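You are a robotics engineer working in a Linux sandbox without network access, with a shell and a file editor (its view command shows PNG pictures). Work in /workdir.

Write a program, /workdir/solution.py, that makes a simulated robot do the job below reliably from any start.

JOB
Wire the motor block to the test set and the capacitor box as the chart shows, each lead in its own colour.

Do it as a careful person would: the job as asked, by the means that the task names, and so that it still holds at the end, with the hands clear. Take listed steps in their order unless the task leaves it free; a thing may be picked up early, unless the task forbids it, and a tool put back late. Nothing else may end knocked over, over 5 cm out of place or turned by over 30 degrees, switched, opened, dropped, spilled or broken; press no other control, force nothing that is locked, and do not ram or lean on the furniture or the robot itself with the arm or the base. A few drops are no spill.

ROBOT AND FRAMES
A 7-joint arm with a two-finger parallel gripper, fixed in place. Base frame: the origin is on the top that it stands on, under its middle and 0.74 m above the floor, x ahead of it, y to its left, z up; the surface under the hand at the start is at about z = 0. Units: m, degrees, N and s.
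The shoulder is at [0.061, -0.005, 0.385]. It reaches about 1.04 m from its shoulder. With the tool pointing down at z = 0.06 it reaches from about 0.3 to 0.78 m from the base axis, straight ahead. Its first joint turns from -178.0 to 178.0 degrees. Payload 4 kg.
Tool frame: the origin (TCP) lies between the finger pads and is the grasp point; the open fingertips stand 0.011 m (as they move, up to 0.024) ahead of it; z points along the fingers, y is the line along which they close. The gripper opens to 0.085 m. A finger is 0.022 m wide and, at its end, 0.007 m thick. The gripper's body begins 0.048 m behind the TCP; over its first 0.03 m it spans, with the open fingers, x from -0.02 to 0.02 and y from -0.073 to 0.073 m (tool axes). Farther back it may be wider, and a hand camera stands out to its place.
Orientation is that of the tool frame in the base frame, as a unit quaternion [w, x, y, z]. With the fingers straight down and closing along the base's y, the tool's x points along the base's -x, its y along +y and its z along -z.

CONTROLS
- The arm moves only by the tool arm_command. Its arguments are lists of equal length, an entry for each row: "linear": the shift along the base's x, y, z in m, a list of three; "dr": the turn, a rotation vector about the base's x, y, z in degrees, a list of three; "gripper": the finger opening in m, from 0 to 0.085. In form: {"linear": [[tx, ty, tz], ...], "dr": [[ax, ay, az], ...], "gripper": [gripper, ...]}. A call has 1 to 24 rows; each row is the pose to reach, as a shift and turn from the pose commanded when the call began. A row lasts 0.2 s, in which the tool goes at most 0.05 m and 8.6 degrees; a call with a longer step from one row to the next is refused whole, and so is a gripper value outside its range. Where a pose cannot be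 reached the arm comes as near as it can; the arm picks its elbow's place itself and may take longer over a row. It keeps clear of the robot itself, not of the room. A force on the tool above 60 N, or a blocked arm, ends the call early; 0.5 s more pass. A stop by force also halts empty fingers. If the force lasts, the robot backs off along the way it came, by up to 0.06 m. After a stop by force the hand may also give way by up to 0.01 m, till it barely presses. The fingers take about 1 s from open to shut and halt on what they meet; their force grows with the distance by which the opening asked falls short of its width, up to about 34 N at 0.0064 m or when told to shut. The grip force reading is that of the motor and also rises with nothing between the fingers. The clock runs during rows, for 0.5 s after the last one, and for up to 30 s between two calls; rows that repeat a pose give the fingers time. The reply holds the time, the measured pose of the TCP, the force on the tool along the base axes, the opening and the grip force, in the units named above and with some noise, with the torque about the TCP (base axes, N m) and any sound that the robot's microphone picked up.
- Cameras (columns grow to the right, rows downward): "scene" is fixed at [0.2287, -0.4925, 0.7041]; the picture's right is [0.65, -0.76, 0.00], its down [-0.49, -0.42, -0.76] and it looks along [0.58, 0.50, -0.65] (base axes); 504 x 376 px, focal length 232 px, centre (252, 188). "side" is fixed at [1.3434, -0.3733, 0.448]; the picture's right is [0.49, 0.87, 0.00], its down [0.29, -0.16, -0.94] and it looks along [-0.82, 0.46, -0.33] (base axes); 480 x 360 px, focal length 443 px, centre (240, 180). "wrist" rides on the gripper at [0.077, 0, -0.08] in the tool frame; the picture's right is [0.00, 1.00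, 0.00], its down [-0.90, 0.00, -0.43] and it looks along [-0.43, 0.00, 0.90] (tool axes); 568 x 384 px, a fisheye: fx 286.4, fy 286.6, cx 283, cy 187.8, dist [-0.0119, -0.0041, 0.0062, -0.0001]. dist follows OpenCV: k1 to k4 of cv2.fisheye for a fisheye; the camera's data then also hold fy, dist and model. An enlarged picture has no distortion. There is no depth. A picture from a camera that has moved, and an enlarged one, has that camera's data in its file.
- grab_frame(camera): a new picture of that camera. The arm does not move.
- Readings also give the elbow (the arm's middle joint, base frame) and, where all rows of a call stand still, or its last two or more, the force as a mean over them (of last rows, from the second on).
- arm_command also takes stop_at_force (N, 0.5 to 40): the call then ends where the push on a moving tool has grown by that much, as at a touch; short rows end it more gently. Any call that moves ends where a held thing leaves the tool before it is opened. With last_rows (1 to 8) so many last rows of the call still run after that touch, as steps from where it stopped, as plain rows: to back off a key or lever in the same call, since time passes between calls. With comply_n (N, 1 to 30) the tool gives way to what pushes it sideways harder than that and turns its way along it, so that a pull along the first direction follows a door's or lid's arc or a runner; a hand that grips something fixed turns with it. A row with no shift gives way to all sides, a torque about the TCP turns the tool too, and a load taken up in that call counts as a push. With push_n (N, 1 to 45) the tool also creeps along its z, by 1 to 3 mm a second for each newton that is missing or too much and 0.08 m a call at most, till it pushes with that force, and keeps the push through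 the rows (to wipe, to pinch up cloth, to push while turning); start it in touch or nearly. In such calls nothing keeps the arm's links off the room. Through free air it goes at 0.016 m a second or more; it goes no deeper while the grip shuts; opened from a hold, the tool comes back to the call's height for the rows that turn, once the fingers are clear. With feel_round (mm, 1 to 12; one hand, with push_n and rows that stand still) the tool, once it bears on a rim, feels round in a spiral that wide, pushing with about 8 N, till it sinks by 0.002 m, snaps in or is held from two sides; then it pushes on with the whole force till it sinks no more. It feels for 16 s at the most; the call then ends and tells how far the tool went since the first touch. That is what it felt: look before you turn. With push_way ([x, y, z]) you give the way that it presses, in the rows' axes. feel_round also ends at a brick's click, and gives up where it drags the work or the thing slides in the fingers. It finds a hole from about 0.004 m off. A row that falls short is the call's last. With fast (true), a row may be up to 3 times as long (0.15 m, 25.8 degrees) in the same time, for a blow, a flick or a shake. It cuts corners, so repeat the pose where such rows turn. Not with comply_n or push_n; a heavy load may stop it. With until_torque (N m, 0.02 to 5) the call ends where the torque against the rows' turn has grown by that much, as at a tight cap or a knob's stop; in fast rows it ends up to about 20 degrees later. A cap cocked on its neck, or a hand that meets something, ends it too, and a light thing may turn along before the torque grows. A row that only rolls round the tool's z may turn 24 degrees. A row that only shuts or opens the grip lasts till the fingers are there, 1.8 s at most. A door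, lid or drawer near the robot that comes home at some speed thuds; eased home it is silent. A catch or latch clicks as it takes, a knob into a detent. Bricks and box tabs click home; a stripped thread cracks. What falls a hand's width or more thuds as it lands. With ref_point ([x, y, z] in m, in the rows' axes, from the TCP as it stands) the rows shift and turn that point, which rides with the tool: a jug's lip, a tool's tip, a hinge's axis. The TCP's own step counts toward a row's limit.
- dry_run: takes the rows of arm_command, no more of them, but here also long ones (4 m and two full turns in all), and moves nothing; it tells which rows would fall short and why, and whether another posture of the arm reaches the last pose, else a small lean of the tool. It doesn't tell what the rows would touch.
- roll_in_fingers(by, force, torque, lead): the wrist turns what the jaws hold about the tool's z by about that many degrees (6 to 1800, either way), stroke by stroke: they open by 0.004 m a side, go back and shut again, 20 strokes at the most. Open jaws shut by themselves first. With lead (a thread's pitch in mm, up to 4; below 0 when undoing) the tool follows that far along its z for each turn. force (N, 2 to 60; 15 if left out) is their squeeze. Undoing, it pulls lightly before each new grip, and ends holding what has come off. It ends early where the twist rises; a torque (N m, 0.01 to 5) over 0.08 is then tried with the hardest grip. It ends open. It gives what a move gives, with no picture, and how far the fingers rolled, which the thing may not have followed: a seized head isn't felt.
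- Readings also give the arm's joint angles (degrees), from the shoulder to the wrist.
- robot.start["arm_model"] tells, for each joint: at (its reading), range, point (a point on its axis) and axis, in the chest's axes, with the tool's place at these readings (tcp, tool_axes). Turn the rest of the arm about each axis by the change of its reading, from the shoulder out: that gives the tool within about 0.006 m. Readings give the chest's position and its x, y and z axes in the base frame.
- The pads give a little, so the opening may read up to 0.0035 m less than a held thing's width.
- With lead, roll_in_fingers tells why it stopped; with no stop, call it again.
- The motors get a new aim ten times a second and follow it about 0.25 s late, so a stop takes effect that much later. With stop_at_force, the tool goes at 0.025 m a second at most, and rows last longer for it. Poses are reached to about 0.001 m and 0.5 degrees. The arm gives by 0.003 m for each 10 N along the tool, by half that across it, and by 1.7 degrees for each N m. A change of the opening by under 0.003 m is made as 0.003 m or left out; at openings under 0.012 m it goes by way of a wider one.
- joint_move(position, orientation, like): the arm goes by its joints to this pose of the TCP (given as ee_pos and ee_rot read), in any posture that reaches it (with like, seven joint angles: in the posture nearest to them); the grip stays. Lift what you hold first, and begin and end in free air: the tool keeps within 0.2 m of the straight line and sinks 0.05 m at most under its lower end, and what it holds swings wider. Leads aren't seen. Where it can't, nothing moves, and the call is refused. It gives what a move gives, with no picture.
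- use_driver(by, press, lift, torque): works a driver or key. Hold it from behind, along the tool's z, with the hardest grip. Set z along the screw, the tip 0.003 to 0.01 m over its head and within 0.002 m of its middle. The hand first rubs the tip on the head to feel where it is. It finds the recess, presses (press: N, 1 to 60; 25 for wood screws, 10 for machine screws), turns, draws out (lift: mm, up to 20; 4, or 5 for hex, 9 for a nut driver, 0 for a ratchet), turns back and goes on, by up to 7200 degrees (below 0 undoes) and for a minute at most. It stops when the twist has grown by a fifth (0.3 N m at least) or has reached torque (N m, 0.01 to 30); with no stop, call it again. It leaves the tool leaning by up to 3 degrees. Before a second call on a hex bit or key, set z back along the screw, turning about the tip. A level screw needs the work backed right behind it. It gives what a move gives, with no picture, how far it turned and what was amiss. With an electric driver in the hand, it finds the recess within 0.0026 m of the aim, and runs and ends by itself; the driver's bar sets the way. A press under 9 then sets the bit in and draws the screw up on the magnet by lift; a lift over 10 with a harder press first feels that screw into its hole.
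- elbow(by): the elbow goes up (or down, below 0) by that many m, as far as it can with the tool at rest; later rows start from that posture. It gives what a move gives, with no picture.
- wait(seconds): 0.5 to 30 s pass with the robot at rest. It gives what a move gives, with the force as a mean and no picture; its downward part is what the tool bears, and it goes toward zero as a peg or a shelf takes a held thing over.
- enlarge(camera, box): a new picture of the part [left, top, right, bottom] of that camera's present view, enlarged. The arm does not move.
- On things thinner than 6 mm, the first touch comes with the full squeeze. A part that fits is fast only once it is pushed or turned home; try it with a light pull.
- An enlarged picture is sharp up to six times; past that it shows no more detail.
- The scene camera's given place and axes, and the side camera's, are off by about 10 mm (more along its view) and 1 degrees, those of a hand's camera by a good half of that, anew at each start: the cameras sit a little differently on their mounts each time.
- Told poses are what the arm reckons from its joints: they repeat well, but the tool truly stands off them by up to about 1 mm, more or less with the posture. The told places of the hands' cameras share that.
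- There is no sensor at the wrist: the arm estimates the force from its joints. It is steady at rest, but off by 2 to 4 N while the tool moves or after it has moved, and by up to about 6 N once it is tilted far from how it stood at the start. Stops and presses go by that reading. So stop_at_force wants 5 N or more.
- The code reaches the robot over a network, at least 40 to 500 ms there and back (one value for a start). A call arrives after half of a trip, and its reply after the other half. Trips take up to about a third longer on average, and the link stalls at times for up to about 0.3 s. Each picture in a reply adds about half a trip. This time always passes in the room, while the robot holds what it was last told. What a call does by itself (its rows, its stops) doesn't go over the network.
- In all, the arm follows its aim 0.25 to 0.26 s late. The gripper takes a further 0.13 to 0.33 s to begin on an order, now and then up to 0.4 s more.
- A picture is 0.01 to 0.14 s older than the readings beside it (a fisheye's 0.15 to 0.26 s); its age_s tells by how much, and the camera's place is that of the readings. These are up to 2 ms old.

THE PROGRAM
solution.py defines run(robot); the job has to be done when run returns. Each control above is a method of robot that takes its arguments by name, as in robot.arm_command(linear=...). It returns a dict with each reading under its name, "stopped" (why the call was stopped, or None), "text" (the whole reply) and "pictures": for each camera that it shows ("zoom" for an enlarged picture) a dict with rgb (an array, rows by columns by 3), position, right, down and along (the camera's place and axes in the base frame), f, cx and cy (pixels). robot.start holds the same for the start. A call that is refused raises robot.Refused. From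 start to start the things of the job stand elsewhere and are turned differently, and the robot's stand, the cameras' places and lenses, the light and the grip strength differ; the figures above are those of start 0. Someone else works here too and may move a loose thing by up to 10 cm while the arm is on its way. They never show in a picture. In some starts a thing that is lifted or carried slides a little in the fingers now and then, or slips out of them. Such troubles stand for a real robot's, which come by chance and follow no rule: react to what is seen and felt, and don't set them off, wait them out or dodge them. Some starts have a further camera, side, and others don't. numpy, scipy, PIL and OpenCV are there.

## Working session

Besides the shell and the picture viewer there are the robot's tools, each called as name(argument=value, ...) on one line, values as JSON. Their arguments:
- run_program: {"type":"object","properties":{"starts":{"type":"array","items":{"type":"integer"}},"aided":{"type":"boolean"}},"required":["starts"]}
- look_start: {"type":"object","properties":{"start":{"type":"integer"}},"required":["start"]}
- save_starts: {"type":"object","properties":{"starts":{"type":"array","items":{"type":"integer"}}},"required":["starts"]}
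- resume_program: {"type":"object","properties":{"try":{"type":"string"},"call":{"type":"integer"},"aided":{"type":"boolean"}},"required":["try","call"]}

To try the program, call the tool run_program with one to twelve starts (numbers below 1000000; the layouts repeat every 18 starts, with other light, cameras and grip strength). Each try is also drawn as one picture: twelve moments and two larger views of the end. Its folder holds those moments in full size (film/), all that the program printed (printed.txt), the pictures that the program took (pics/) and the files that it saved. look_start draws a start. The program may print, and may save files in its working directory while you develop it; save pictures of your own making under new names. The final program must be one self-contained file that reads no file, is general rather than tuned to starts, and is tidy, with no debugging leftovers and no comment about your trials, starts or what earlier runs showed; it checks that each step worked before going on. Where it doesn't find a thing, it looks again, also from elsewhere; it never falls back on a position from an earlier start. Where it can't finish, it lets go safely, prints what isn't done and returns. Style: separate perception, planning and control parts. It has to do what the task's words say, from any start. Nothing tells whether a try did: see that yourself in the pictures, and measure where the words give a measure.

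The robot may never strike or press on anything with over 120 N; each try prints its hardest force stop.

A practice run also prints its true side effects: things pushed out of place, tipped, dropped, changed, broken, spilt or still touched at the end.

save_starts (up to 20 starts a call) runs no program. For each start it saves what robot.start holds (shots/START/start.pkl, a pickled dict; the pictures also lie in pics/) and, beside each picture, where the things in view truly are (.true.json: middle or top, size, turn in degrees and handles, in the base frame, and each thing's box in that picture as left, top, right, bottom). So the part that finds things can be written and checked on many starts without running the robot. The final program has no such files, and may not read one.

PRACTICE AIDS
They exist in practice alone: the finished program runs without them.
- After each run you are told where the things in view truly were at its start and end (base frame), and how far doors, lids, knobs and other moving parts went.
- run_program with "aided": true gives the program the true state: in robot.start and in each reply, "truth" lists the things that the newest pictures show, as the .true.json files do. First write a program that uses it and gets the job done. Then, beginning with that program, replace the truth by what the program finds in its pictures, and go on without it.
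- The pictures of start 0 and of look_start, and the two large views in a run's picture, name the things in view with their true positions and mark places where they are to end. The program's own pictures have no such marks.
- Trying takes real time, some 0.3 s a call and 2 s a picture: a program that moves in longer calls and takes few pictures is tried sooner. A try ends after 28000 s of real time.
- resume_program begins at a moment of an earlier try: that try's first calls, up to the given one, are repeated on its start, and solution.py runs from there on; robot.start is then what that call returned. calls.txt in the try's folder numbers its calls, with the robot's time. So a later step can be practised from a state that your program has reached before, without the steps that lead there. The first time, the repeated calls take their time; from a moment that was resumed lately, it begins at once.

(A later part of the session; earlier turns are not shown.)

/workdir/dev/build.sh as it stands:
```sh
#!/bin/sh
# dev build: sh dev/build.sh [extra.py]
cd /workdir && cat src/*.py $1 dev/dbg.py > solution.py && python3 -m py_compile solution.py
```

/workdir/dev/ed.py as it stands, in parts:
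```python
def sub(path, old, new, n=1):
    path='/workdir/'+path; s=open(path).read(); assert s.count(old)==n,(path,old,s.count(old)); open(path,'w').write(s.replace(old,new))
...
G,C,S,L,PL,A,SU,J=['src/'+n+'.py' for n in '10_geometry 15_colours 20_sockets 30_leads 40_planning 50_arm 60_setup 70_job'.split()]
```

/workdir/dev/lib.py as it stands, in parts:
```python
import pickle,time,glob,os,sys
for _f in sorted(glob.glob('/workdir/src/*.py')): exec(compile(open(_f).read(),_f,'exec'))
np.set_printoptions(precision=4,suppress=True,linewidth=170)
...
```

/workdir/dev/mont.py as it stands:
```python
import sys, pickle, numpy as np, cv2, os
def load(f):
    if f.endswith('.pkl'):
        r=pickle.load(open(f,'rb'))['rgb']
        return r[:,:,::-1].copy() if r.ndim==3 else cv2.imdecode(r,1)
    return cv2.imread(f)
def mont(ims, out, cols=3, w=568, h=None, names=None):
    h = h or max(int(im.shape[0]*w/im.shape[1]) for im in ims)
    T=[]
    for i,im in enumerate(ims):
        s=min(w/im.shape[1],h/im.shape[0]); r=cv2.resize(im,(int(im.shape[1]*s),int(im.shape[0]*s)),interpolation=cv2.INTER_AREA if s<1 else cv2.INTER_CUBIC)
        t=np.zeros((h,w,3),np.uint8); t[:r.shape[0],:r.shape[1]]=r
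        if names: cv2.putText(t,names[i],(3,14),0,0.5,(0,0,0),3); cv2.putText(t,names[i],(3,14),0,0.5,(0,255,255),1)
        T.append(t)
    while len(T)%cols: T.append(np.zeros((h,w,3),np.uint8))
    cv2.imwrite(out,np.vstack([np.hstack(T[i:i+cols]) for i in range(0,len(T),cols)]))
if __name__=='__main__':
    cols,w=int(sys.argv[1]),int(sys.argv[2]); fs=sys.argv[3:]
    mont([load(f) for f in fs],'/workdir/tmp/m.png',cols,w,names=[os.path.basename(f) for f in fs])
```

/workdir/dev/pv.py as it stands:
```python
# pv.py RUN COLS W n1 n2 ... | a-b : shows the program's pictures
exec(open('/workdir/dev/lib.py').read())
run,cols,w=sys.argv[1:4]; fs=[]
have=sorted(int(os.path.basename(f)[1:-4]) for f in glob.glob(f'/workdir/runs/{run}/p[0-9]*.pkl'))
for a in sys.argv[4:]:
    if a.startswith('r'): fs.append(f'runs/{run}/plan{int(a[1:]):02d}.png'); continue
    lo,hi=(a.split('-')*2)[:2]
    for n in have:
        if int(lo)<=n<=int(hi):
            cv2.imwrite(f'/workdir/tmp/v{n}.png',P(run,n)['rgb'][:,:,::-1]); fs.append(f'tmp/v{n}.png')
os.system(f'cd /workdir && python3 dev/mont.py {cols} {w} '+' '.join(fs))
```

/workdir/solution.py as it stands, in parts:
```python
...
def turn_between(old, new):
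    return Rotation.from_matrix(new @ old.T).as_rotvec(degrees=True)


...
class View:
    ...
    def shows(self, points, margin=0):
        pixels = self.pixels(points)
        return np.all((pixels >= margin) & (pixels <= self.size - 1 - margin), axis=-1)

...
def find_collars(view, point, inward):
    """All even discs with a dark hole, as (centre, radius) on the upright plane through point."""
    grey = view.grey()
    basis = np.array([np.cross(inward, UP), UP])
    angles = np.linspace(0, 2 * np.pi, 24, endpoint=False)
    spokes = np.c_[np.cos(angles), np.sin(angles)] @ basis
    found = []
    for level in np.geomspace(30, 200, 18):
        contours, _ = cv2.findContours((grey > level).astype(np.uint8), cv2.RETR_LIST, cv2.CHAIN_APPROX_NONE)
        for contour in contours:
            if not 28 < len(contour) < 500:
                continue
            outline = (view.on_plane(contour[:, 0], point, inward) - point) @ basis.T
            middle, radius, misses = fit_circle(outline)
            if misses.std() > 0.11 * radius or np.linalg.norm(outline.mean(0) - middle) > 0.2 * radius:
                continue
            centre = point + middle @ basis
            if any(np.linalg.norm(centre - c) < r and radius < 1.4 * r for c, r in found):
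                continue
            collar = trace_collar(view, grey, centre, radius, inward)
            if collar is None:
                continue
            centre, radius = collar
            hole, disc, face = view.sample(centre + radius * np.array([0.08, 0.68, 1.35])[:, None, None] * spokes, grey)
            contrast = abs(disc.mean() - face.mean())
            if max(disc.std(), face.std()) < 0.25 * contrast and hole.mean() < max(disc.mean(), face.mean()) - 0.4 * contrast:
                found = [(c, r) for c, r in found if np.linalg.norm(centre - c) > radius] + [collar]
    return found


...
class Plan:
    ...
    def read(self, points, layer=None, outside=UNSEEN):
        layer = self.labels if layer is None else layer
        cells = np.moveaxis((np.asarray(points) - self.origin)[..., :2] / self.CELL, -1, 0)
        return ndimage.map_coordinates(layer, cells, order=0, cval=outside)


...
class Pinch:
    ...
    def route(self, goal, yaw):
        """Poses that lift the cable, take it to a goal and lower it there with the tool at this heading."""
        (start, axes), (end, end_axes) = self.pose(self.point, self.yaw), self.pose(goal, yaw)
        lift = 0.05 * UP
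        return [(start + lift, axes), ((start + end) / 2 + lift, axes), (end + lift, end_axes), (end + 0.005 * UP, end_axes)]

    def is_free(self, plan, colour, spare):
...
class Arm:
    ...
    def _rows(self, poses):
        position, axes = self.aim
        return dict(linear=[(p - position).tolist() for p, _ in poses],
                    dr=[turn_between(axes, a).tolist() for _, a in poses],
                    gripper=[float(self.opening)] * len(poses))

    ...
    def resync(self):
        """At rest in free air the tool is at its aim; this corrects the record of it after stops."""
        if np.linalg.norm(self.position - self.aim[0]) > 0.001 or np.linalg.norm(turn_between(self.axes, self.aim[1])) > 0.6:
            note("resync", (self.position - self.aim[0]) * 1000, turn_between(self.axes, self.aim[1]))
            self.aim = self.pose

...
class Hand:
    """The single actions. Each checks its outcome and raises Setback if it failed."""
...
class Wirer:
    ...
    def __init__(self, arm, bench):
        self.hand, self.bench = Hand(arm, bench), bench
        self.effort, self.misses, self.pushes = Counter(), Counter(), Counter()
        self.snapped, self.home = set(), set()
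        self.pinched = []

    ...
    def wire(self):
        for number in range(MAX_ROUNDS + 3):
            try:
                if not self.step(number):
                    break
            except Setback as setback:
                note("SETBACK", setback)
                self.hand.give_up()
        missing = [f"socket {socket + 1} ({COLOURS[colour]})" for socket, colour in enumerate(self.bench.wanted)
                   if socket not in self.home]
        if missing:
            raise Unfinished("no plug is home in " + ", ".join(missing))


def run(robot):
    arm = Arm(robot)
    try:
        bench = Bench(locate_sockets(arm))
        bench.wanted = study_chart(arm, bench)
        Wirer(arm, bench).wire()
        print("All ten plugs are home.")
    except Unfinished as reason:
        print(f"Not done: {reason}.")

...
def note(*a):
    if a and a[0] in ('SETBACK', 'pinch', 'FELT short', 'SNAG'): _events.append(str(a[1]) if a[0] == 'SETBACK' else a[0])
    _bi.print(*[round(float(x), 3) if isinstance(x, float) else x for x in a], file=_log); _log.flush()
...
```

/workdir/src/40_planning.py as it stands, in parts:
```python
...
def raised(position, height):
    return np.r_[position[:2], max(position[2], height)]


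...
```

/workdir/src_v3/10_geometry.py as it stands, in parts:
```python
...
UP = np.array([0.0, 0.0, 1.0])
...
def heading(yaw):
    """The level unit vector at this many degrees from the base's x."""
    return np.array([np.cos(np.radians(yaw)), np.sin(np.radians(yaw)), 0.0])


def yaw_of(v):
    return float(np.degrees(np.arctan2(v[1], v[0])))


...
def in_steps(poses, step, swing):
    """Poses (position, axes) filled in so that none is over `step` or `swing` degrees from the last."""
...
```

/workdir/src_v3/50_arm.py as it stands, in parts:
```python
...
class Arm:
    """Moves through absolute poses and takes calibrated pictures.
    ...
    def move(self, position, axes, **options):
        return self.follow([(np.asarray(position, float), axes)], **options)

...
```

```bash
cd /workdir && grep -n "\[345\]\|\[452\]" runs/014_start6/log.txt; grep -n "\[473\]" runs/014_start12/log.txt; for r in runs/013_* runs/014_*; do echo $r $(grep -c "did not come along" $r/log.txt) $(grep -c SNAG $r/log.txt) $(grep -c ROUND $r/log.txt); done; python3 dev/pv.py 014_start6 3 520 r15 r17 r19
```

```text
499:  [345] arm_c t=698.1 p=[0.2609, 0.0859, 0.0995] F=[-5.5, -0.1, -4.8] g=0.0127 q=[-56, 64, -34, 139, -16, 12, 139] stopped in row 12: the force on the tool changed by as much as was asked; the commanded pose now lies on the row's line, as far along as the tool got STOP stopped in row 12: the force on the tool changed by as much as was asked; the commanded pose now lies on the row's line, as far along as the tool got
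656:  [452] arm_c t=912.8 p=[0.2366, 0.0, 0.0677] F=[-3.7, 3.7, -1.8] g=0.0256 q=[-72, 66, -26, 135, -5, 17, 146] stopped in row 3: the force on the tool changed by as much as was asked; the commanded pose now lies on the row's line, as far along as the tool got STOP stopped in row 3: the force on the tool changed by as much as was asked; the commanded pose now lies on the row's line, as far along as the tool got
684:  [473] arm_c t=939.1 p=[0.5425, 0.064, 0.0704] F=[0.3, 2.2, -2.8] g=0.0037 q=[-62, 89, -59, 120, -35, -15, 134] stopped in row 5: the force on the tool changed by as much as was asked; the commanded pose now lies on the row's line, as far along as the tool got STOP stopped in row 5: the force on the tool changed by as much as was asked; the commanded pose now lies on the row's line, as far along as the tool got
runs/013_start18 0 0 14
runs/013_start20 1 0 19
runs/013_start21 0 0 13
runs/013_start23 0 0 13
runs/013_start24 1 3 24
runs/013_start26 0 0 18
runs/013_start27 0 0 26
runs/013_start29 1 0 16
runs/013_start31 0 0 14
runs/013_start32 0 0 14
runs/013_start33 0 0 17
runs/013_start34 0 0 13
runs/014_start1 0 0 21
runs/014_start10 0 0 17
runs/014_start12 3 0 29
runs/014_start13 1 0 20
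runs/014_start17 0 0 19
runs/014_start4 0 0 22
runs/014_start6 3 2 27
runs/014_start7 1 0 21
```

View /workdir/tmp/m.png

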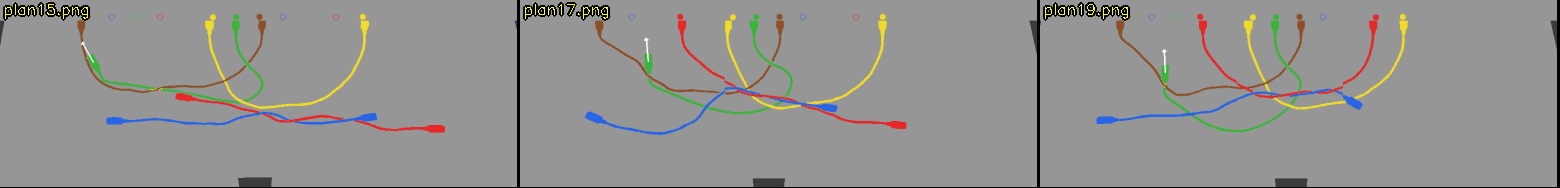

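```bash
cd /workdir && cat > dev/e10.py <<'EOF'

def run(robot):
    robot.start.setdefault("pictures", {})
    if "wrist" not in robot.start["pictures"]:
        robot.start["pictures"]["wrist"] = robot.grab_frame(camera="wrist")["pictures"]["wrist"]
    arm = Arm(robot); arm.opening = 0.0
    p0, ax = arm.pose
    first = p0 - 0.03 * heading(yaw_of(ax[:, 0])) + 0.015 * UP
    path = in_steps([(p0, ax), (first, ax), (raised(first, 0.1), ax)], 0.008, 5)
    for k, pose in enumerate(path[1:]):
        arm.move(*pose, settle=2)
        print(k, arm.position, (arm.position - pose[0]) * 1000, arm.force, arm.reading["ft_torque"], arm.reading["stopped"])
        if np.linalg.norm(arm.force) > 25: break
    robot.grab_frame(camera="wrist"); robot.grab_frame(camera="scene")
    try: robot.grab_frame(camera="side")
    except Exception as e: print(e)
EOF
sh dev/build.sh dev/e10.py; sed -n 446,448p runs/014_start6/calls.txt | cut -c1-200
```

```text
446 899.8 s arm_command
447 902.9 s arm_command
448 903.8 s arm_command
```

resume_program(try="014_start6", call=446, aided=true)

```text
start 6: the program ran to its end; ended at 914 s after 16 calls; force stops 0; side effects: wt green lead a is still touched; wt brown lead is still touched; picture: runs/015_start6/film.png
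truly, at the start (base frame, m): red test lead middle [0.611, -0.041, 0.004]; red test plug middle [0.361, -0.01, 0.007], turned -90.0 degrees; red test plug middle [0.863, -0.065, 0.007], turned 80.0 degrees; blue test lead middle [0.478, -0.048, 0.004]; blue test plug middle [0.225, -0.049, 0.007], turned 96.0 degrees; blue test plug middle [0.728, -0.036, 0.007], turned -81.0 degrees; yellow test lead middle [0.626, 0.129, 0.003]; yellow test plug middle [0.371, 0.145, 0.007], turned -177.0 degrees; yellow test plug middle [0.882, 0.113, 0.007], turned 160.0 degrees; brown test lead middle [0.49, 0.058, 0.004]; brown test plug middle [0.252, 0.133, 0.007], turned -32.0 degrees; brown test plug middle [0.742, 0.036, 0.007], turned 115.0 degrees; green test lead middle [0.412, 0.103, 0.003]; green test plug middle [0.164, 0.092, 0.007], turned 118.0 degrees; green test plug middle [0.664, 0.115, 0.007], turned 116.0 degrees
truly, at the end (base frame, m): red test lead middle [0.493, 0.036, 0.038]; red test plug middle [0.317, 0.138, 0.045], turned 175.0 degrees; red test plug middle [0.664, 0.138, 0.045], turned -171.0 degrees; blue test lead middle [0.381, -0.018, 0.03]; blue test plug middle [0.133, -0.047, 0.007], turned -2.0 degrees; blue test plug middle [0.624, -0.014, 0.009], turned -73.0 degrees; yellow test lead middle [0.562, 0.025, 0.02]; yellow test plug middle [0.421, 0.138, 0.045], turned 71.0 degrees; yellow test plug middle [0.716, 0.138, 0.045], turned -163.0 degrees; brown test lead middle [0.327, 0.042, 0.064]; brown test plug middle [0.174, 0.137, 0.045], turned -176.0 degrees; brown test plug middle [0.513, 0.138, 0.045], turned -164.0 degrees; green test lead middle [0.395, -0.016, 0.026]; green test plug middle [0.239, 0.029, 0.069], turned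 -2.0 degrees; green test plug middle [0.467, 0.138, 0.045], turned -162.0 degrees
0 [0.246 0.026 0.032] [-0.293  0.696  0.3  ] [-3.59  1.44 -2.46] [0.13, -0.26, -0.47] None
1 [0.245 0.019 0.035] [-0.287  0.593 -0.1  ] [-3.12  1.81 -1.89] [-0.01, -0.11, -0.36] None
2 [0.245 0.014 0.038] [-0.78   0.789  0.3  ] [-3.77  2.77 -3.01] [0.14, -0.17, -0.3] None
3 [0.244 0.009 0.041] [-1.274  2.386  0.   ] [-5.61  6.64 -2.93] [-0.12, -0.38, -0.46] None
4 [0.243 0.004 0.044] [-2.267  3.382  0.2  ] [-6.18  6.33 -2.5 ] [-0.06, -0.41, -0.59] None
5 [0.243 0.004 0.051] [-2.467  3.482 -0.025] [-6.56  6.63 -5.82] [0.2, -0.49, -0.58] None
6 [0.243 0.005 0.058] [-2.567  4.382 -0.25 ] [-6.91  7.76 -7.03] [0.29, -0.49, -0.54] None
7 [0.242 0.007 0.065] [-2.867  5.682  0.025] [-8.4   9.03 -8.33] [0.27, -0.57, -0.68] None
8 [0.241 0.007 0.071] [-3.767  6.582 -0.5  ] [-8.74 10.83 -9.24] [0.23, -0.51, -0.55] None
9 [0.24  0.008 0.078] [-5.067  7.182 -1.125] [-9.88 13.67 -9.47] [-0.1, -0.39, -0.62] None
10 [0.24  0.01  0.085] [-5.567  9.182 -1.35 ] [-11.4   15.53 -11.74] [-0.07, -0.62, -0.75] None
11 [0.239 0.011 0.091] [-6.367 10.482 -1.675] [-14.34  18.56 -16.01] [0.07, -0.74, -0.69] None
t 913.9 calls 16 {}
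```

View /workdir/runs/015_start6/film.png

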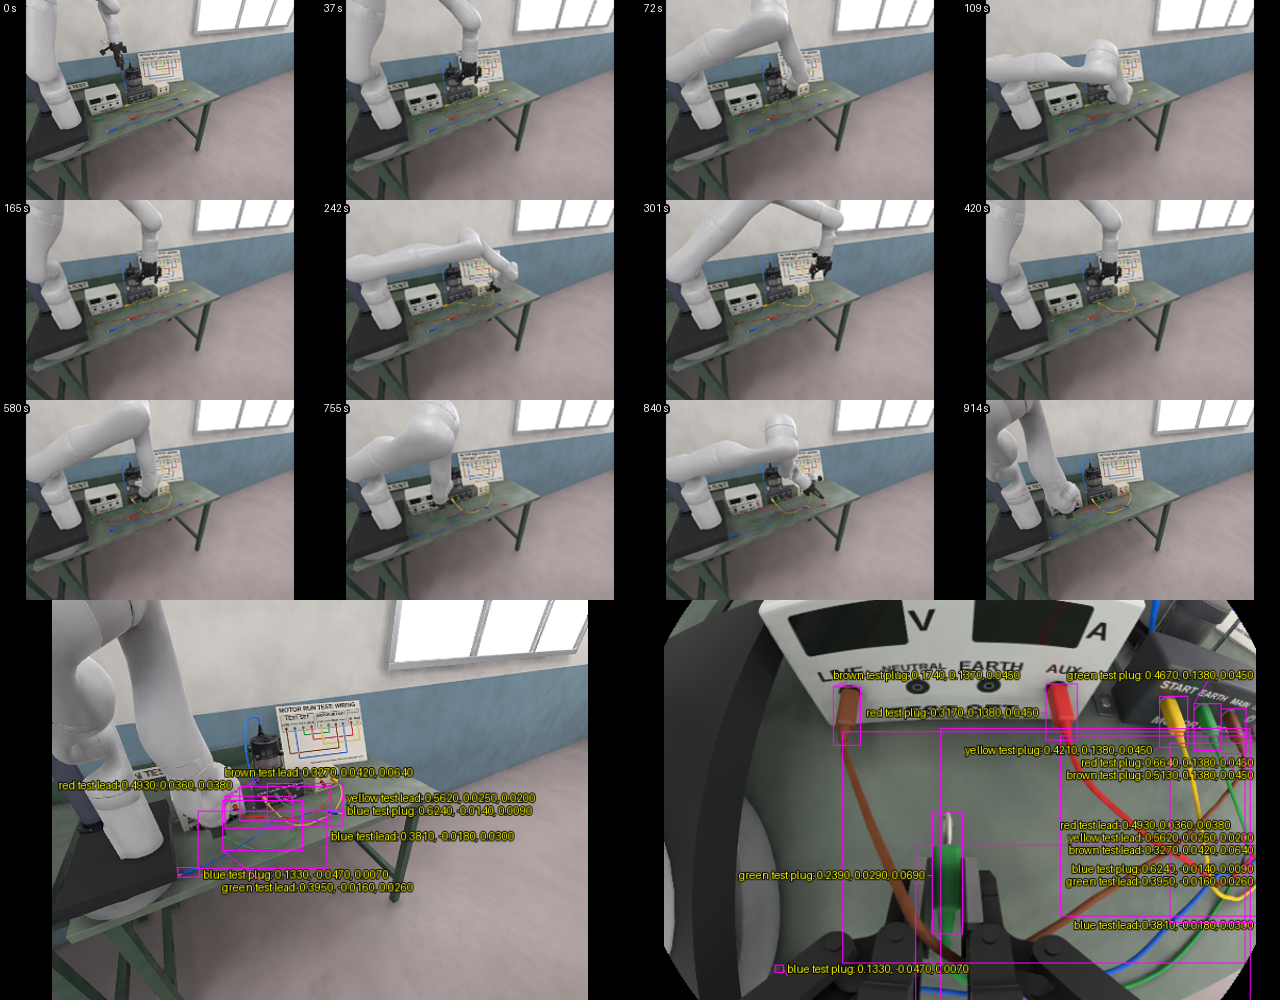

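```bash
cd /workdir && cp -r src src_v4 && cat dev/ed.py && cat > src/00_header.py <<'EOF'
"""Wires the motor block to the test set and the capacitor box as the chart shows.

The hand camera finds the ten sockets and reads each one's colour off the chart. Then, one end at
a time, the bench is looked over and a plug is pushed into its socket. An end that is covered or
hard to take is first drawn into the open by its cable. The job ends when a look at the whole
bench shows every plug home.
"""

EOF
cat > dev/final.py <<'EOF'
import glob, re, subprocess
text = "".join(open(f).read() for f in sorted(glob.glob("/workdir/src/*.py")))
lines = [l for l in text.split("\n") if not re.match(r"\s*(for .*: )?note(_plan)?\(", l)]
text = "\n".join(lines).replace(" as setback:", ":")
text = re.sub(r"\n{4,}", "\n\n\n", text).rstrip() + "\n"
assert "note(" not in text
open("/workdir/solution.py", "w").write(text)
subprocess.run("python3 -m py_compile /workdir/solution.py", shell=True, check=True)
import ast
tree = ast.parse(text)
used = {n.id for n in ast.walk(tree) if isinstance(n, ast.Name) and isinstance(n.ctx, ast.Load)} | {n.attr for n in ast.walk(tree) if isinstance(n, ast.Attribute) and isinstance(n.ctx, ast.Load)}
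for n in ast.walk(tree):
    if isinstance(n, (ast.FunctionDef, ast.ClassDef)) and n.name not in used and not n.name.startswith("__"): print("unused def", n.name)
    if isinstance(n, ast.Name) and isinstance(n.ctx, ast.Store) and n.id not in used and n.id != "_": print("unused name", n.id, n.lineno)
    if isinstance(n, ast.Attribute) and isinstance(n.ctx, ast.Store) and n.attr not in used: print("unused attr", n.attr, n.lineno)
    if isinstance(n, ast.alias) and (n.asname or n.name) not in used: print("unused import", n.name)
    if isinstance(n, ast.FunctionDef):
        loads = {m.id for m in ast.walk(n) if isinstance(m, ast.Name) and isinstance(m.ctx, ast.Load)}
        for m in ast.walk(n):
            if isinstance(m, ast.Name) and isinstance(m.ctx, ast.Store) and m.id not in loads and m.id != "_": print("unused local", n.name, m.id)
        for a in n.args.args:
            if a.arg not in loads and a.arg != "self": print("unused arg", n.name, a.arg)
for k, l in enumerate(text.split("\n"), 1):
    if len(l) > 120: print("long", k, len(l), l.strip()[:70])
print(len(text.split("\n")), "lines")
EOF
python3 dev/final.py; python3 -m pyflakes solution.py 2>&1 | head
```

```text
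def sub(path, old, new, n=1):
    path='/workdir/'+path; s=open(path).read(); assert s.count(old)==n,(path,old,s.count(old)); open(path,'w').write(s.replace(old,new))
def between(path, a, b, new):
    path='/workdir/'+path; s=open(path).read(); i=s.index(a); j=s.index(b,i); open(path,'w').write(s[:i]+new+s[j:])
G,C,S,L,PL,A,SU,J=['src/'+n+'.py' for n in '10_geometry 15_colours 20_sockets 30_leads 40_planning 50_arm 60_setup 70_job'.split()]
unused arg haul_route plan
long 256 126 if max(disc.std(), face.std()) < 0.25 * contrast and hole.mean() < max
long 884 125 return [(start + lift, axes), ((start + end) / 2 + lift, axes), (end +
long 1103 125 if np.linalg.norm(self.position - self.aim[0]) > 0.001 or np.linalg.no
1563 lines
python3.13: No module named pyflakes
```

```bash
cd /workdir && python3 - <<'EOF'
import sys; sys.path.insert(0, 'dev')
from ed import *
sub(S, """            if max(disc.std(), face.std()) < 0.25 * contrast and hole.mean() < max(disc.mean(), face.mean()) - 0.4 * contrast:
""", """            even = max(disc.std(), face.std()) < 0.25 * contrast
            if even and hole.mean() < max(disc.mean(), face.mean()) - 0.4 * contrast:
""")
sub(PL, """        return [(start + lift, axes), ((start + end) / 2 + lift, axes), (end + lift, end_axes), (end + 0.005 * UP, end_axes)]
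""", """        return [(start + lift, axes), ((start + end) / 2 + lift, axes),
                (end + lift, end_axes), (end + 0.005 * UP, end_axes)]
""")
sub(A, """        if np.linalg.norm(self.position - self.aim[0]) > 0.001 or np.linalg.norm(turn_between(self.axes, self.aim[1])) > 0.6:
""", """        position, axes = self.aim
        if np.linalg.norm(self.position - position) > 0.001 or np.linalg.norm(turn_between(self.axes, axes)) > 0.6:
""")
sub(J, """        self.hand, self.bench = Hand(arm, bench), bench
""", """        self.robot, self.hand, self.bench = arm.robot, Hand(arm, bench), bench
""")
sub(J, "except Setback as setback:", "except (Setback, self.robot.Refused) as setback:")
sub(J, "except Unfinished as reason:", "except (Unfinished, robot.Refused) as reason:")
EOF
python3 dev/final.py && head -30 solution.py && tail -28 solution.py
```

```text
unused arg haul_route plan
1566 lines
"""Wires the motor block to the test set and the capacitor box as the chart shows.

The hand camera finds the ten sockets and reads each one's colour off the chart. Then, one end at
a time, the bench is looked over and a plug is pushed into its socket. An end that is covered or
hard to take is first drawn into the open by its cable. The job ends when a look at the whole
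bench shows every plug home.
"""

from collections import Counter
from dataclasses import dataclass
from functools import lru_cache
from itertools import combinations, islice, product

import cv2
import numpy as np
from scipy import ndimage
from scipy.optimize import least_squares
from scipy.sparse.csgraph import dijkstra
from scipy.spatial import ConvexHull, cKDTree
from scipy.spatial.transform import Rotation

# ======================================================================
# Geometry
# ======================================================================

UP = np.array([0.0, 0.0, 1.0])


def unit(v):
    v = np.asarray(v, float)
                self.snapped.add(socket)
        for end in ends:
            if self.serve(plan, end):
                break
        return bool(unsure) or len(self.bench.filled) < len(self.bench.sockets)

    def wire(self):
        for number in range(MAX_ROUNDS + 3):
            try:
                if not self.step(number):
                    break
            except (Setback, self.robot.Refused):
                self.hand.give_up()
        missing = [f"socket {socket + 1} ({COLOURS[colour]})" for socket, colour in enumerate(self.bench.wanted)
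                   if socket not in self.home]
        if missing:
            raise Unfinished("no plug is home in " + ", ".join(missing))


def run(robot):
    arm = Arm(robot)
    try:
        bench = Bench(locate_sockets(arm))
        bench.wanted = study_chart(arm, bench)
        Wirer(arm, bench).wire()
        print("All ten plugs are home.")
    except (Unfinished, robot.Refused) as reason:
        print(f"Not done: {reason}.")
```

run_program(starts=[100,101,102,103,104,105,106,107,108,109,110,111])

```text
start 100: the program ran to its end; ended at 618 s after 302 calls; force stops 0; side effects: none; picture: runs/016_start100/film.png
truly, at the start (base frame, m): red test lead middle [0.43, -0.071, 0.003]; red test plug middle [0.174, -0.066, 0.007], turned -173.0 degrees; red test plug middle [0.686, -0.077, 0.007], turned 164.0 degrees; blue test lead middle [0.418, -0.02, 0.003]; blue test plug middle [0.162, -0.029, 0.007], turned -174.0 degrees; blue test plug middle [0.673, -0.01, 0.007], turned 175.0 degrees; yellow test lead middle [0.591, 0.039, 0.003]; yellow test plug middle [0.344, 0.01, 0.007], turned 105.0 degrees; yellow test plug middle [0.841, 0.059, 0.007], turned 129.0 degrees; brown test lead middle [0.399, 0.043, 0.004]; brown test plug middle [0.147, 0.034, 0.007], turned -93.0 degrees; brown test plug middle [0.649, 0.014, 0.007], turned 0.0 degrees; green test lead middle [0.431, 0.07, 0.003]; green test plug middle [0.175, 0.069, 0.007], turned -155.0 degrees; green test plug middle [0.687, 0.072, 0.007], turned 156.0 degrees
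truly, at the end (base frame, m): red test lead middle [0.492, 0.036, 0.027]; red test plug middle [0.317, 0.138, 0.045], turned 123.0 degrees; red test plug middle [0.664, 0.138, 0.045], turned -127.0 degrees; blue test lead middle [0.391, 0.034, 0.027]; blue test plug middle [0.221, 0.138, 0.045], turned 180.0 degrees; blue test plug middle [0.559, 0.138, 0.045], turned 73.0 degrees; yellow test lead middle [0.57, 0.025, 0.019]; yellow test plug middle [0.421, 0.138, 0.045], turned 66.0 degrees; yellow test plug middle [0.716, 0.138, 0.045], turned -132.0 degrees; brown test lead middle [0.343, 0.038, 0.019]; brown test plug middle [0.173, 0.138, 0.045], turned 180.0 degrees; brown test plug middle [0.513, 0.138, 0.045], turned 1.0 degrees; green test lead middle [0.377, 0.016, 0.018]; green test plug middle [0.269, 0.138, 0.045], turned 176.0 degrees; green test plug middle [0.467, 0.138, 0.045], turned -133.0 degrees
All ten plugs are home.

start 101: the program ran to its end; ended at 720 s after 363 calls; force stops 0; side effects: none; picture: runs/016_start101/film.png
truly, at the start (base frame, m): red test lead middle [0.466, 0.124, 0.003]; red test plug middle [0.722, 0.121, 0.007], turned 8.0 degrees; red test plug middle [0.21, 0.127, 0.007], turned -15.0 degrees; blue test lead middle [0.616, 0.074, 0.003]; blue test plug middle [0.872, 0.072, 0.007], turned 4.0 degrees; blue test plug middle [0.36, 0.075, 0.007], turned -8.0 degrees; yellow test lead middle [0.459, 0.056, 0.003]; yellow test plug middle [0.714, 0.037, 0.007], turned 1.0 degrees; yellow test plug middle [0.203, 0.075, 0.007], turned -21.0 degrees; brown test lead middle [0.568, -0.063, 0.003]; brown test plug middle [0.824, -0.065, 0.007], turned 36.0 degrees; brown test plug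 middle [0.312, -0.062, 0.007], turned -43.0 degrees; green test lead middle [0.408, -0.018, 0.003]; green test plug middle [0.657, -0.077, 0.007], turned 167.0 degrees; green test plug middle [0.157, 0.035, 0.007], turned -25.0 degrees
truly, at the end (base frame, m): red test lead middle [0.457, 0.014, 0.028]; red test plug middle [0.633, -0.088, 0.045], turned 112.0 degrees; red test plug middle [0.286, -0.088, 0.045], turned 24.0 degrees; blue test lead middle [0.557, 0.016, 0.024]; blue test plug middle [0.729, -0.088, 0.045], turned 6.0 degrees; blue test plug middle [0.391, -0.088, 0.045], turned 107.0 degrees; yellow test lead middle [0.382, 0.025, 0.019]; yellow test plug middle [0.529, -0.088, 0.045], turned -45.0 degrees; yellow test plug middle [0.234, -0.088, 0.045], turned 1.0 degrees; brown test lead middle [0.602, 0.009, 0.017]; brown test plug middle [0.777, -0.088, 0.045], turned -1.0 degrees; brown test plug middle [0.437, -0.088, 0.045], turned 158.0 degrees; green test lead middle [0.539, 0.019, 0.02]; green test plug middle [0.681, -0.088, 0.045], turned -180.0 degrees; green test plug middle [0.483, -0.088, 0.045], turned -5.0 degrees
All ten plugs are home.

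start 102: the program ran to its end; ended at 784 s after 369 calls; force stops 0; side effects: none; picture: runs/016_start102/film.png
truly, at the start (base frame, m): red test lead middle [0.558, -0.04, 0.003]; red test plug middle [0.302, -0.046, 0.007], turned -170.0 degrees; red test plug middle [0.814, -0.033, 0.007], turned 167.0 degrees; blue test lead middle [0.456, -0.075, 0.003]; blue test plug middle [0.2, -0.07, 0.007], turned -177.0 degrees; blue test plug middle [0.712, -0.079, 0.007], turned 172.0 degrees; yellow test lead middle [0.595, 0.081, 0.003]; yellow test plug middle [0.34, 0.106, 0.007], turned -6.0 degrees; yellow test plug middle [0.85, 0.058, 0.007], turned 163.0 degrees; brown test lead middle [0.514, 0.125, 0.003]; brown test plug middle [0.258, 0.137, 0.007], turned -161.0 degrees; brown test plug middle [0.77, 0.114, 0.007], turned -168.0 degrees; green test lead middle [0.409, 0.09, 0.003]; green test plug middle [0.156, 0.049, 0.007], turned -144.0 degrees; green test plug middle [0.661, 0.134, 0.007], turned 11.0 degrees
truly, at the end (base frame, m): red test lead middle [0.491, 0.037, 0.024]; red test plug middle [0.317, 0.138, 0.045], turned 24.0 degrees; red test plug middle [0.664, 0.138, 0.045], turned -176.0 degrees; blue test lead middle [0.384, 0.034, 0.026]; blue test plug middle [0.221, 0.138, 0.045], turned 179.0 degrees; blue test plug middle [0.559, 0.138, 0.046], turned 90.0 degrees; yellow test lead middle [0.571, 0.025, 0.018]; yellow test plug middle [0.421, 0.138, 0.045], turned 29.0 degrees; yellow test plug middle [0.716, 0.138, 0.045], turned 167.0 degrees; brown test lead middle [0.348, 0.037, 0.021]; brown test plug middle [0.173, 0.138, 0.045], turned 179.0 degrees; brown test plug middle [0.513,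 0.138, 0.045], turned -154.0 degrees; green test lead middle [0.391, 0.028, 0.021]; green test plug middle [0.269, 0.138, 0.045], turned 176.0 degrees; green test plug middle [0.467, 0.138, 0.045], turned -168.0 degrees
All ten plugs are home.

start 103: the program ran to its end; ended at 794 s after 394 calls; force stops 0; side effects: none; picture: runs/016_start103/film.png
truly, at the start (base frame, m): red test lead middle [0.382, 0.23, 0.003]; red test plug middle [0.638, 0.233, 0.007], turned 9.0 degrees; red test plug middle [0.126, 0.227, 0.007], turned -14.0 degrees; blue test lead middle [0.581, 0.179, 0.003]; blue test plug middle [0.836, 0.168, 0.007], turned 2.0 degrees; blue test plug middle [0.329, 0.202, 0.007], turned 26.0 degrees; yellow test lead middle [0.397, 0.141, 0.003]; yellow test plug middle [0.651, 0.14, 0.007], turned 20.0 degrees; yellow test plug middle [0.144, 0.169, 0.007], turned -2.0 degrees; brown test lead middle [0.513, 0.016, 0.004]; brown test plug middle [0.768, 0.01, 0.007], turned 72.0 degrees; brown test plug middle [0.26, 0.01, 0.007], turned -138.0 degrees; green test lead middle [0.415, 0.033, 0.004]; green test plug middle [0.67, 0.032, 0.007], turned -33.0 degrees; green test plug middle [0.162, 0.015, 0.007], turned -39.0 degrees
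truly, at the end (base frame, m): red test lead middle [0.459, 0.113, 0.025]; red test plug middle [0.633, 0.012, 0.045], turned -32.0 degrees; red test plug middle [0.286, 0.012, 0.046], turned -93.0 degrees; blue test lead middle [0.557, 0.115, 0.023]; blue test plug middle [0.729, 0.012, 0.045], turned 2.0 degrees; blue test plug middle [0.391, 0.012, 0.045], turned 86.0 degrees; yellow test lead middle [0.381, 0.125, 0.018]; yellow test plug middle [0.529, 0.012, 0.045], turned -49.0 degrees; yellow test plug middle [0.234, 0.012, 0.045], turned 135.0 degrees; brown test lead middle [0.593, 0.105, 0.021]; brown test plug middle [0.777, 0.012, 0.045], turned -179.0 degrees; brown test plug middle [0.437, 0.012, 0.045], turned 155.0 degrees; green test lead middle [0.539, 0.106, 0.019]; green test plug middle [0.681, 0.012, 0.045], turned -149.0 degrees; green test plug middle [0.483, 0.012, 0.045], turned -123.0 degrees
All ten plugs are home.

start 104: the program ran to its end; ended at 1004 s after 428 calls; force stops 0; side effects: none; picture: runs/016_start104/film.png
truly, at the start (base frame, m): red test lead middle [0.625, -0.036, 0.003]; red test plug middle [0.37, -0.01, 0.007], turned -177.0 degrees; red test plug middle [0.879, -0.062, 0.007], turned 160.0 degrees; blue test lead middle [0.431, 0.048, 0.005]; blue test plug middle [0.18, 0.009, 0.007], turned 62.0 degrees; blue test plug middle [0.68, 0.102, 0.007], turned -111.0 degrees; yellow test lead middle [0.568, 0.127, 0.003]; yellow test plug middle [0.312, 0.122, 0.007], turned -172.0 degrees; yellow test plug middle [0.824, 0.134, 0.007], turned 165.0 degrees; brown test lead middle [0.54, 0.026, 0.003]; brown test plug middle [0.288, 0.053, 0.007], turned -93.0 degrees; brown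 test plug middle [0.795, 0.018, 0.007], turned 66.0 degrees; green test lead middle [0.457, 0.067, 0.003]; green test plug middle [0.205, 0.07, 0.007], turned -51.0 degrees; green test plug middle [0.709, 0.05, 0.007], turned -178.0 degrees
truly, at the end (base frame, m): red test lead middle [0.496, 0.043, 0.025]; red test plug middle [0.317, 0.138, 0.045], turned 138.0 degrees; red test plug middle [0.664, 0.138, 0.045], turned -47.0 degrees; blue test lead middle [0.385, 0.036, 0.02]; blue test plug middle [0.221, 0.138, 0.045], turned 179.0 degrees; blue test plug middle [0.559, 0.138, 0.045], turned -83.0 degrees; yellow test lead middle [0.539, 0.046, 0.02]; yellow test plug middle [0.421, 0.138, 0.045], turned 123.0 degrees; yellow test plug middle [0.716, 0.138, 0.045], turned -57.0 degrees; brown test lead middle [0.359, 0.05, 0.023]; brown test plug middle [0.173, 0.138, 0.045], turned 0.0 degrees; brown test plug middle [0.513, 0.138, 0.045], turned -97.0 degrees; green test lead middle [0.356, 0.028, 0.02]; green test plug middle [0.269, 0.138, 0.045], turned 176.0 degrees; green test plug middle [0.467, 0.138, 0.045], turned -128.0 degrees
All ten plugs are home.

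start 105: the program ran to its end; ended at 872 s after 390 calls; force stops 0; side effects: none; picture: runs/016_start105/film.png
truly, at the start (base frame, m): red test lead middle [0.652, -0.043, 0.003]; red test plug middle [0.397, -0.075, 0.007], turned -164.0 degrees; red test plug middle [0.905, -0.012, 0.007], turned 173.0 degrees; blue test lead middle [0.529, 0.079, 0.004]; blue test plug middle [0.278, 0.122, 0.007], turned -6.0 degrees; blue test plug middle [0.782, 0.054, 0.007], turned 173.0 degrees; yellow test lead middle [0.647, 0.032, 0.003]; yellow test plug middle [0.392, 0.02, 0.007], turned -171.0 degrees; yellow test plug middle [0.902, 0.052, 0.007], turned 173.0 degrees; brown test lead middle [0.456, 0.039, 0.003]; brown test plug middle [0.2, 0.031, 0.007], turned -160.0 degrees; brown test plug middle [0.712, 0.049, 0.007], turned 171.0 degrees; green test lead middle [0.433, 0.094, 0.003]; green test plug middle [0.182, 0.081, 0.007], turned 143.0 degrees; green test plug middle [0.686, 0.101, 0.007], turned 100.0 degrees; wiring chart middle [0.815, 0.302, 0.133], turned -16.0 degrees
truly, at the end (base frame, m): red test lead middle [0.491, 0.036, 0.027]; red test plug middle [0.317, 0.138, 0.045], turned 147.0 degrees; red test plug middle [0.664, 0.138, 0.045], turned 95.0 degrees; blue test lead middle [0.388, 0.039, 0.025]; blue test plug middle [0.221, 0.138, 0.045], turned 179.0 degrees; blue test plug middle [0.559, 0.138, 0.045], turned -48.0 degrees; yellow test lead middle [0.569, 0.025, 0.018]; yellow test plug middle [0.421, 0.138, 0.045], turned 30.0 degrees; yellow test plug middle [0.716, 0.137, 0.045], turned -37.0 degrees; brown test lead middle [0.351, 0.039, 0.018]; brown test plug middle [0.173, 0.138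, 0.045], turned 180.0 degrees; brown test plug middle [0.513, 0.138, 0.045], turned -3.0 degrees; green test lead middle [0.374, 0.014, 0.018]; green test plug middle [0.269, 0.138, 0.045], turned 174.0 degrees; green test plug middle [0.467, 0.138, 0.045], turned -97.0 degrees
All ten plugs are home.

start 106: the program ran to its end; ended at 753 s after 329 calls; force stops 0; side effects: none; picture: runs/016_start106/film.png
truly, at the start (base frame, m): red test lead middle [0.41, 0.1, 0.005]; red test plug middle [0.659, 0.047, 0.02], turned -23.0 degrees; red test plug middle [0.156, 0.124, 0.007], turned 4.0 degrees; blue test lead middle [0.597, 0.09, 0.003]; blue test plug middle [0.85, 0.119, 0.007], turned 18.0 degrees; blue test plug middle [0.343, 0.061, 0.007], turned -3.0 degrees; yellow test lead middle [0.392, 0.051, 0.003]; yellow test plug middle [0.648, 0.052, 0.007], turned -18.0 degrees; yellow test plug middle [0.136, 0.053, 0.007], turned -12.0 degrees; brown test lead middle [0.584, -0.018, 0.003]; brown test plug middle [0.838, -0.05, 0.007], turned 24.0 degrees; brown test plug middle [0.332, 0.019, 0.007], turned -41.0 degrees; green test lead middle [0.522, -0.007, 0.004]; green test plug middle [0.775, 0.032, 0.007], turned -90.0 degrees; green test plug middle [0.271, -0.053, 0.007], turned 104.0 degrees; wiring chart middle [0.159, -0.295, 0.133], turned -178.0 degrees
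truly, at the end (base frame, m): red test lead middle [0.458, 0.012, 0.024]; red test plug middle [0.633, -0.088, 0.045], turned -36.0 degrees; red test plug middle [0.286, -0.088, 0.045], turned 71.0 degrees; blue test lead middle [0.557, 0.017, 0.027]; blue test plug middle [0.729, -0.088, 0.045], turned 12.0 degrees; blue test plug middle [0.391, -0.088, 0.045], turned 55.0 degrees; yellow test lead middle [0.381, 0.025, 0.02]; yellow test plug middle [0.529, -0.088, 0.045], turned -73.0 degrees; yellow test plug middle [0.234, -0.088, 0.045], turned 2.0 degrees; brown test lead middle [0.606, 0.011, 0.018]; brown test plug middle [0.777, -0.088, 0.045], turned 2.0 degrees; brown test plug middle [0.437, -0.088, 0.045], turned 83.0 degrees; green test lead middle [0.581, 0.035, 0.016]; green test plug middle [0.681, -0.088, 0.045], turned -54.0 degrees; green test plug middle [0.483, -0.088, 0.045], turned 88.0 degrees; wiring chart middle [0.159, -0.295, 0.133], turned -178.0 degrees
All ten plugs are home.

start 107: the program ran to its end; ended at 675 s after 336 calls; force stops 0; side effects: none; picture: runs/016_start107/film.png
truly, at the start (base frame, m): red test lead middle [0.429, 0.198, 0.003]; red test plug middle [0.684, 0.224, 0.007], turned 15.0 degrees; red test plug middle [0.175, 0.171, 0.007], turned -8.0 degrees; blue test lead middle [0.588, 0.155, 0.003]; blue test plug middle [0.844, 0.151, 0.007], turned 4.0 degrees; blue test plug middle [0.332, 0.157, 0.007], turned -8.0 degrees; yellow test lead middle [0.425, 0.119, 0.003]; yellow test plug middle [0.681, 0.129, 0.007], turned 14.0 degrees; yellow test plug middle [0.169, 0.105, 0.007], turned -9.0 degrees; brown test lead middle [0.529, 0.077, 0.003]; brown test plug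 middle [0.782, 0.042, 0.007], turned 4.0 degrees; brown test plug middle [0.28, 0.13, 0.007], turned -45.0 degrees; green test lead middle [0.445, 0.048, 0.003]; green test plug middle [0.7, 0.026, 0.007], turned 19.0 degrees; green test plug middle [0.19, 0.069, 0.007], turned -28.0 degrees
truly, at the end (base frame, m): red test lead middle [0.459, 0.114, 0.027]; red test plug middle [0.633, 0.012, 0.045], turned -3.0 degrees; red test plug middle [0.286, 0.012, 0.045], turned -85.0 degrees; blue test lead middle [0.558, 0.116, 0.026]; blue test plug middle [0.729, 0.012, 0.045], turned 2.0 degrees; blue test plug middle [0.391, 0.012, 0.045], turned 23.0 degrees; yellow test lead middle [0.386, 0.125, 0.019]; yellow test plug middle [0.529, 0.012, 0.045], turned -93.0 degrees; yellow test plug middle [0.234, 0.012, 0.045], turned 101.0 degrees; brown test lead middle [0.607, 0.114, 0.025]; brown test plug middle [0.777, 0.012, 0.045], turned 0.0 degrees; brown test plug middle [0.437, 0.012, 0.045], turned 108.0 degrees; green test lead middle [0.554, 0.128, 0.019]; green test plug middle [0.681, 0.012, 0.045], turned -65.0 degrees; green test plug middle [0.483, 0.012, 0.045], turned 122.0 degrees
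All ten plugs are home.

start 108: the program ran to its end; ended at 720 s after 342 calls; force stops 0; side effects: none; picture: runs/016_start108/film.png
truly, at the start (base frame, m): red test lead middle [0.538, -0.076, 0.003]; red test plug middle [0.282, -0.081, 0.007], turned -173.0 degrees; red test plug middle [0.794, -0.07, 0.007], turned 167.0 degrees; blue test lead middle [0.395, 0.1, 0.005]; blue test plug middle [0.147, 0.083, 0.007], turned -71.0 degrees; blue test plug middle [0.632, 0.121, 0.008], turned 96.0 degrees; yellow test lead middle [0.458, -0.029, 0.003]; yellow test plug middle [0.205, -0.071, 0.007], turned -113.0 degrees; yellow test plug middle [0.71, 0.013, 0.007], turned 9.0 degrees; brown test lead middle [0.556, 0.013, 0.003]; brown test plug middle [0.301, 0.028, 0.007], turned -164.0 degrees; brown test plug middle [0.812, -0.002, 0.007], turned 126.0 degrees; green test lead middle [0.546, 0.092, 0.003]; green test plug middle [0.302, 0.087, 0.007], turned 96.0 degrees; green test plug middle [0.796, 0.133, 0.007], turned 166.0 degrees
truly, at the end (base frame, m): red test lead middle [0.491, 0.038, 0.023]; red test plug middle [0.317, 0.138, 0.045], turned 159.0 degrees; red test plug middle [0.664, 0.138, 0.045], turned 86.0 degrees; blue test lead middle [0.389, 0.038, 0.019]; blue test plug middle [0.221, 0.138, 0.045], turned 179.0 degrees; blue test plug middle [0.559, 0.138, 0.045], turned -89.0 degrees; yellow test lead middle [0.564, 0.029, 0.018]; yellow test plug middle [0.421, 0.138, 0.045], turned -171.0 degrees; yellow test plug middle [0.716, 0.138, 0.045], turned -34.0 degrees; brown test lead middle [0.352, 0.04, 0.022]; brown test plug middle [0.173, 0.138, 0.045], turned 180.0 degrees; brown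 test plug middle [0.513, 0.138, 0.045], turned -80.0 degrees; green test lead middle [0.403, 0.038, 0.024]; green test plug middle [0.269, 0.138, 0.045], turned 175.0 degrees; green test plug middle [0.467, 0.138, 0.045], turned -139.0 degrees
All ten plugs are home.

start 109: the program ran to its end; ended at 715 s after 340 calls; force stops 0; side effects: none; picture: runs/016_start109/film.png
truly, at the start (base frame, m): red test lead middle [0.416, 0.163, 0.003]; red test plug middle [0.672, 0.163, 0.007], turned 9.0 degrees; red test plug middle [0.16, 0.163, 0.007], turned -14.0 degrees; blue test lead middle [0.595, 0.075, 0.003]; blue test plug middle [0.848, 0.037, 0.007], turned -4.0 degrees; blue test plug middle [0.342, 0.11, 0.007], turned -7.0 degrees; yellow test lead middle [0.427, 0.038, 0.004]; yellow test plug middle [0.673, -0.029, 0.007], turned 98.0 degrees; yellow test plug middle [0.178, 0.092, 0.007], turned -74.0 degrees; brown test lead middle [0.52, 0.065, 0.005]; brown test plug middle [0.771, 0.075, 0.007], turned -9.0 degrees; brown test plug middle [0.266, 0.034, 0.007], turned -120.0 degrees; green test lead middle [0.45, 0.01, 0.003]; green test plug middle [0.705, 0.007, 0.007], turned 124.0 degrees; green test plug middle [0.195, 0.011, 0.007], turned -38.0 degrees
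truly, at the end (base frame, m): red test lead middle [0.459, 0.062, 0.025]; red test plug middle [0.633, -0.038, 0.045], turned -136.0 degrees; red test plug middle [0.286, -0.038, 0.045], turned -73.0 degrees; blue test lead middle [0.557, 0.064, 0.019]; blue test plug middle [0.729, -0.038, 0.045], turned -3.0 degrees; blue test plug middle [0.391, -0.038, 0.045], turned 59.0 degrees; yellow test lead middle [0.41, 0.051, 0.019]; yellow test plug middle [0.529, -0.038, 0.045], turned -60.0 degrees; yellow test plug middle [0.234, -0.038, 0.045], turned 150.0 degrees; brown test lead middle [0.601, 0.063, 0.019]; brown test plug middle [0.777, -0.038, 0.045], turned -1.0 degrees; brown test plug middle [0.437, -0.038, 0.045], turned -2.0 degrees; green test lead middle [0.606, 0.086, 0.02]; green test plug middle [0.681, -0.038, 0.045], turned -47.0 degrees; green test plug middle [0.483, -0.038, 0.045], turned 73.0 degrees
All ten plugs are home.

start 110: the program ran to its end; ended at 969 s after 465 calls; force stops 0; side effects: none; picture: runs/016_start110/film.png
truly, at the start (base frame, m): red test lead middle [0.437, 0.2, 0.003]; red test plug middle [0.693, 0.195, 0.007], turned 7.0 degrees; red test plug middle [0.181, 0.205, 0.007], turned -16.0 degrees; blue test lead middle [0.646, 0.067, 0.003]; blue test plug middle [0.901, 0.042, 0.007], turned -30.0 degrees; blue test plug middle [0.391, 0.092, 0.007], turned -11.0 degrees; yellow test lead middle [0.444, 0.133, 0.003]; yellow test plug middle [0.699, 0.147, 0.007], turned 9.0 degrees; yellow test plug middle [0.188, 0.119, 0.007], turned -13.0 degrees; brown test lead middle [0.557, 0.042, 0.003]; brown test plug middle [0.805, 0.098, 0.007], turned -153.0 degrees; brown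 test plug middle [0.302, 0.022, 0.007], turned -11.0 degrees; green test lead middle [0.426, 0.016, 0.003]; green test plug middle [0.682, 0.026, 0.007], turned 23.0 degrees; green test plug middle [0.176, 0.047, 0.007], turned -56.0 degrees
truly, at the end (base frame, m): red test lead middle [0.459, 0.114, 0.028]; red test plug middle [0.633, 0.012, 0.045], turned -27.0 degrees; red test plug middle [0.286, 0.012, 0.045], turned -72.0 degrees; blue test lead middle [0.553, 0.078, 0.033]; blue test plug middle [0.729, 0.012, 0.045], turned -177.0 degrees; blue test plug middle [0.391, 0.012, 0.045], turned 41.0 degrees; yellow test lead middle [0.382, 0.125, 0.02]; yellow test plug middle [0.529, 0.012, 0.045], turned -178.0 degrees; yellow test plug middle [0.234, 0.012, 0.045], turned 25.0 degrees; brown test lead middle [0.583, 0.102, 0.023]; brown test plug middle [0.777, 0.012, 0.045], turned -1.0 degrees; brown test plug middle [0.437, 0.012, 0.045], turned 132.0 degrees; green test lead middle [0.543, 0.12, 0.016]; green test plug middle [0.681, 0.012, 0.045], turned -25.0 degrees; green test plug middle [0.483, 0.012, 0.045], turned 29.0 degrees
All ten plugs are home.

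start 111: the program ran to its end; ended at 813 s after 348 calls; force stops 0; side effects: none; picture: runs/016_start111/film.png
truly, at the start (base frame, m): red test lead middle [0.313, 0.213, 0.003]; red test plug middle [0.569, 0.203, 0.007], turned 6.0 degrees; red test plug middle [0.057, 0.224, 0.007], turned -17.0 degrees; blue test lead middle [0.535, 0.162, 0.003]; blue test plug middle [0.791, 0.153, 0.007], turned 2.0 degrees; blue test plug middle [0.279, 0.171, 0.007], turned -9.0 degrees; yellow test lead middle [0.429, 0.074, 0.005]; yellow test plug middle [0.678, 0.027, 0.007], turned 91.0 degrees; yellow test plug middle [0.188, 0.149, 0.007], turned -75.0 degrees; brown test lead middle [0.61, 0.057, 0.003]; brown test plug middle [0.864, 0.079, 0.007], turned 16.0 degrees; brown test plug middle [0.355, 0.043, 0.007], turned -26.0 degrees; green test lead middle [0.455, 0.102, 0.003]; green test plug middle [0.711, 0.123, 0.007], turned 17.0 degrees; green test plug middle [0.2, 0.079, 0.007], turned -23.0 degrees
truly, at the end (base frame, m): red test lead middle [0.459, 0.113, 0.026]; red test plug middle [0.633, 0.012, 0.045], turned -96.0 degrees; red test plug middle [0.286, 0.012, 0.045], turned -82.0 degrees; blue test lead middle [0.559, 0.115, 0.024]; blue test plug middle [0.729, 0.012, 0.045], turned -1.0 degrees; blue test plug middle [0.391, 0.012, 0.045], turned 5.0 degrees; yellow test lead middle [0.384, 0.124, 0.018]; yellow test plug middle [0.529, 0.012, 0.045], turned -140.0 degrees; yellow test plug middle [0.234, 0.012, 0.045], turned 46.0 degrees; brown test lead middle [0.608, 0.112, 0.02]; brown test plug middle [0.777, 0.012, 0.045], turned 0.0 degrees; brown test plug middle [0.437, 0.012, 0.045], turned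 134.0 degrees; green test lead middle [0.545, 0.118, 0.018]; green test plug middle [0.681, 0.012, 0.045], turned -150.0 degrees; green test plug middle [0.483, 0.012, 0.045], turned -73.0 degrees
All ten plugs are home.
```

```bash
cd /workdir && cp solution.py dev/solution_final_1.py && ls runs/016_start110 && ls runs/016_start110/pics | tail -8 && ls runs/016_start110/pics | head -40 | tr '\n' ' '
```

```text
calls.txt
film
film.png
pics
printed.txt
solution.py
502_zoom.json
502_zoom.png
512_zoom.json
512_zoom.png
514_zoom.json
514_zoom.png
517_zoom.json
517_zoom.png
000_scene.json 000_scene.png 000_side.json 000_side.png 000_wrist.json 000_wrist.png 005_zoom.json 005_zoom.png 006_zoom.json 006_zoom.png 007_zoom.json 007_zoom.png 008_zoom.json 008_zoom.png 010_zoom.json 010_zoom.png 013_zoom.json 013_zoom.png 015_zoom.json 015_zoom.png 017_zoom.json 017_zoom.png 020_zoom.json 020_zoom.png 022_zoom.json 022_zoom.png 024_zoom.json 024_zoom.png 027_zoom.json 027_zoom.png 029_zoom.json 029_zoom.png 032_zoom.json 032_zoom.png 037_zoom.json 037_zoom.png 039_zoom.json 039_zoom.png 042_zoom.json 042_zoom.png 
```

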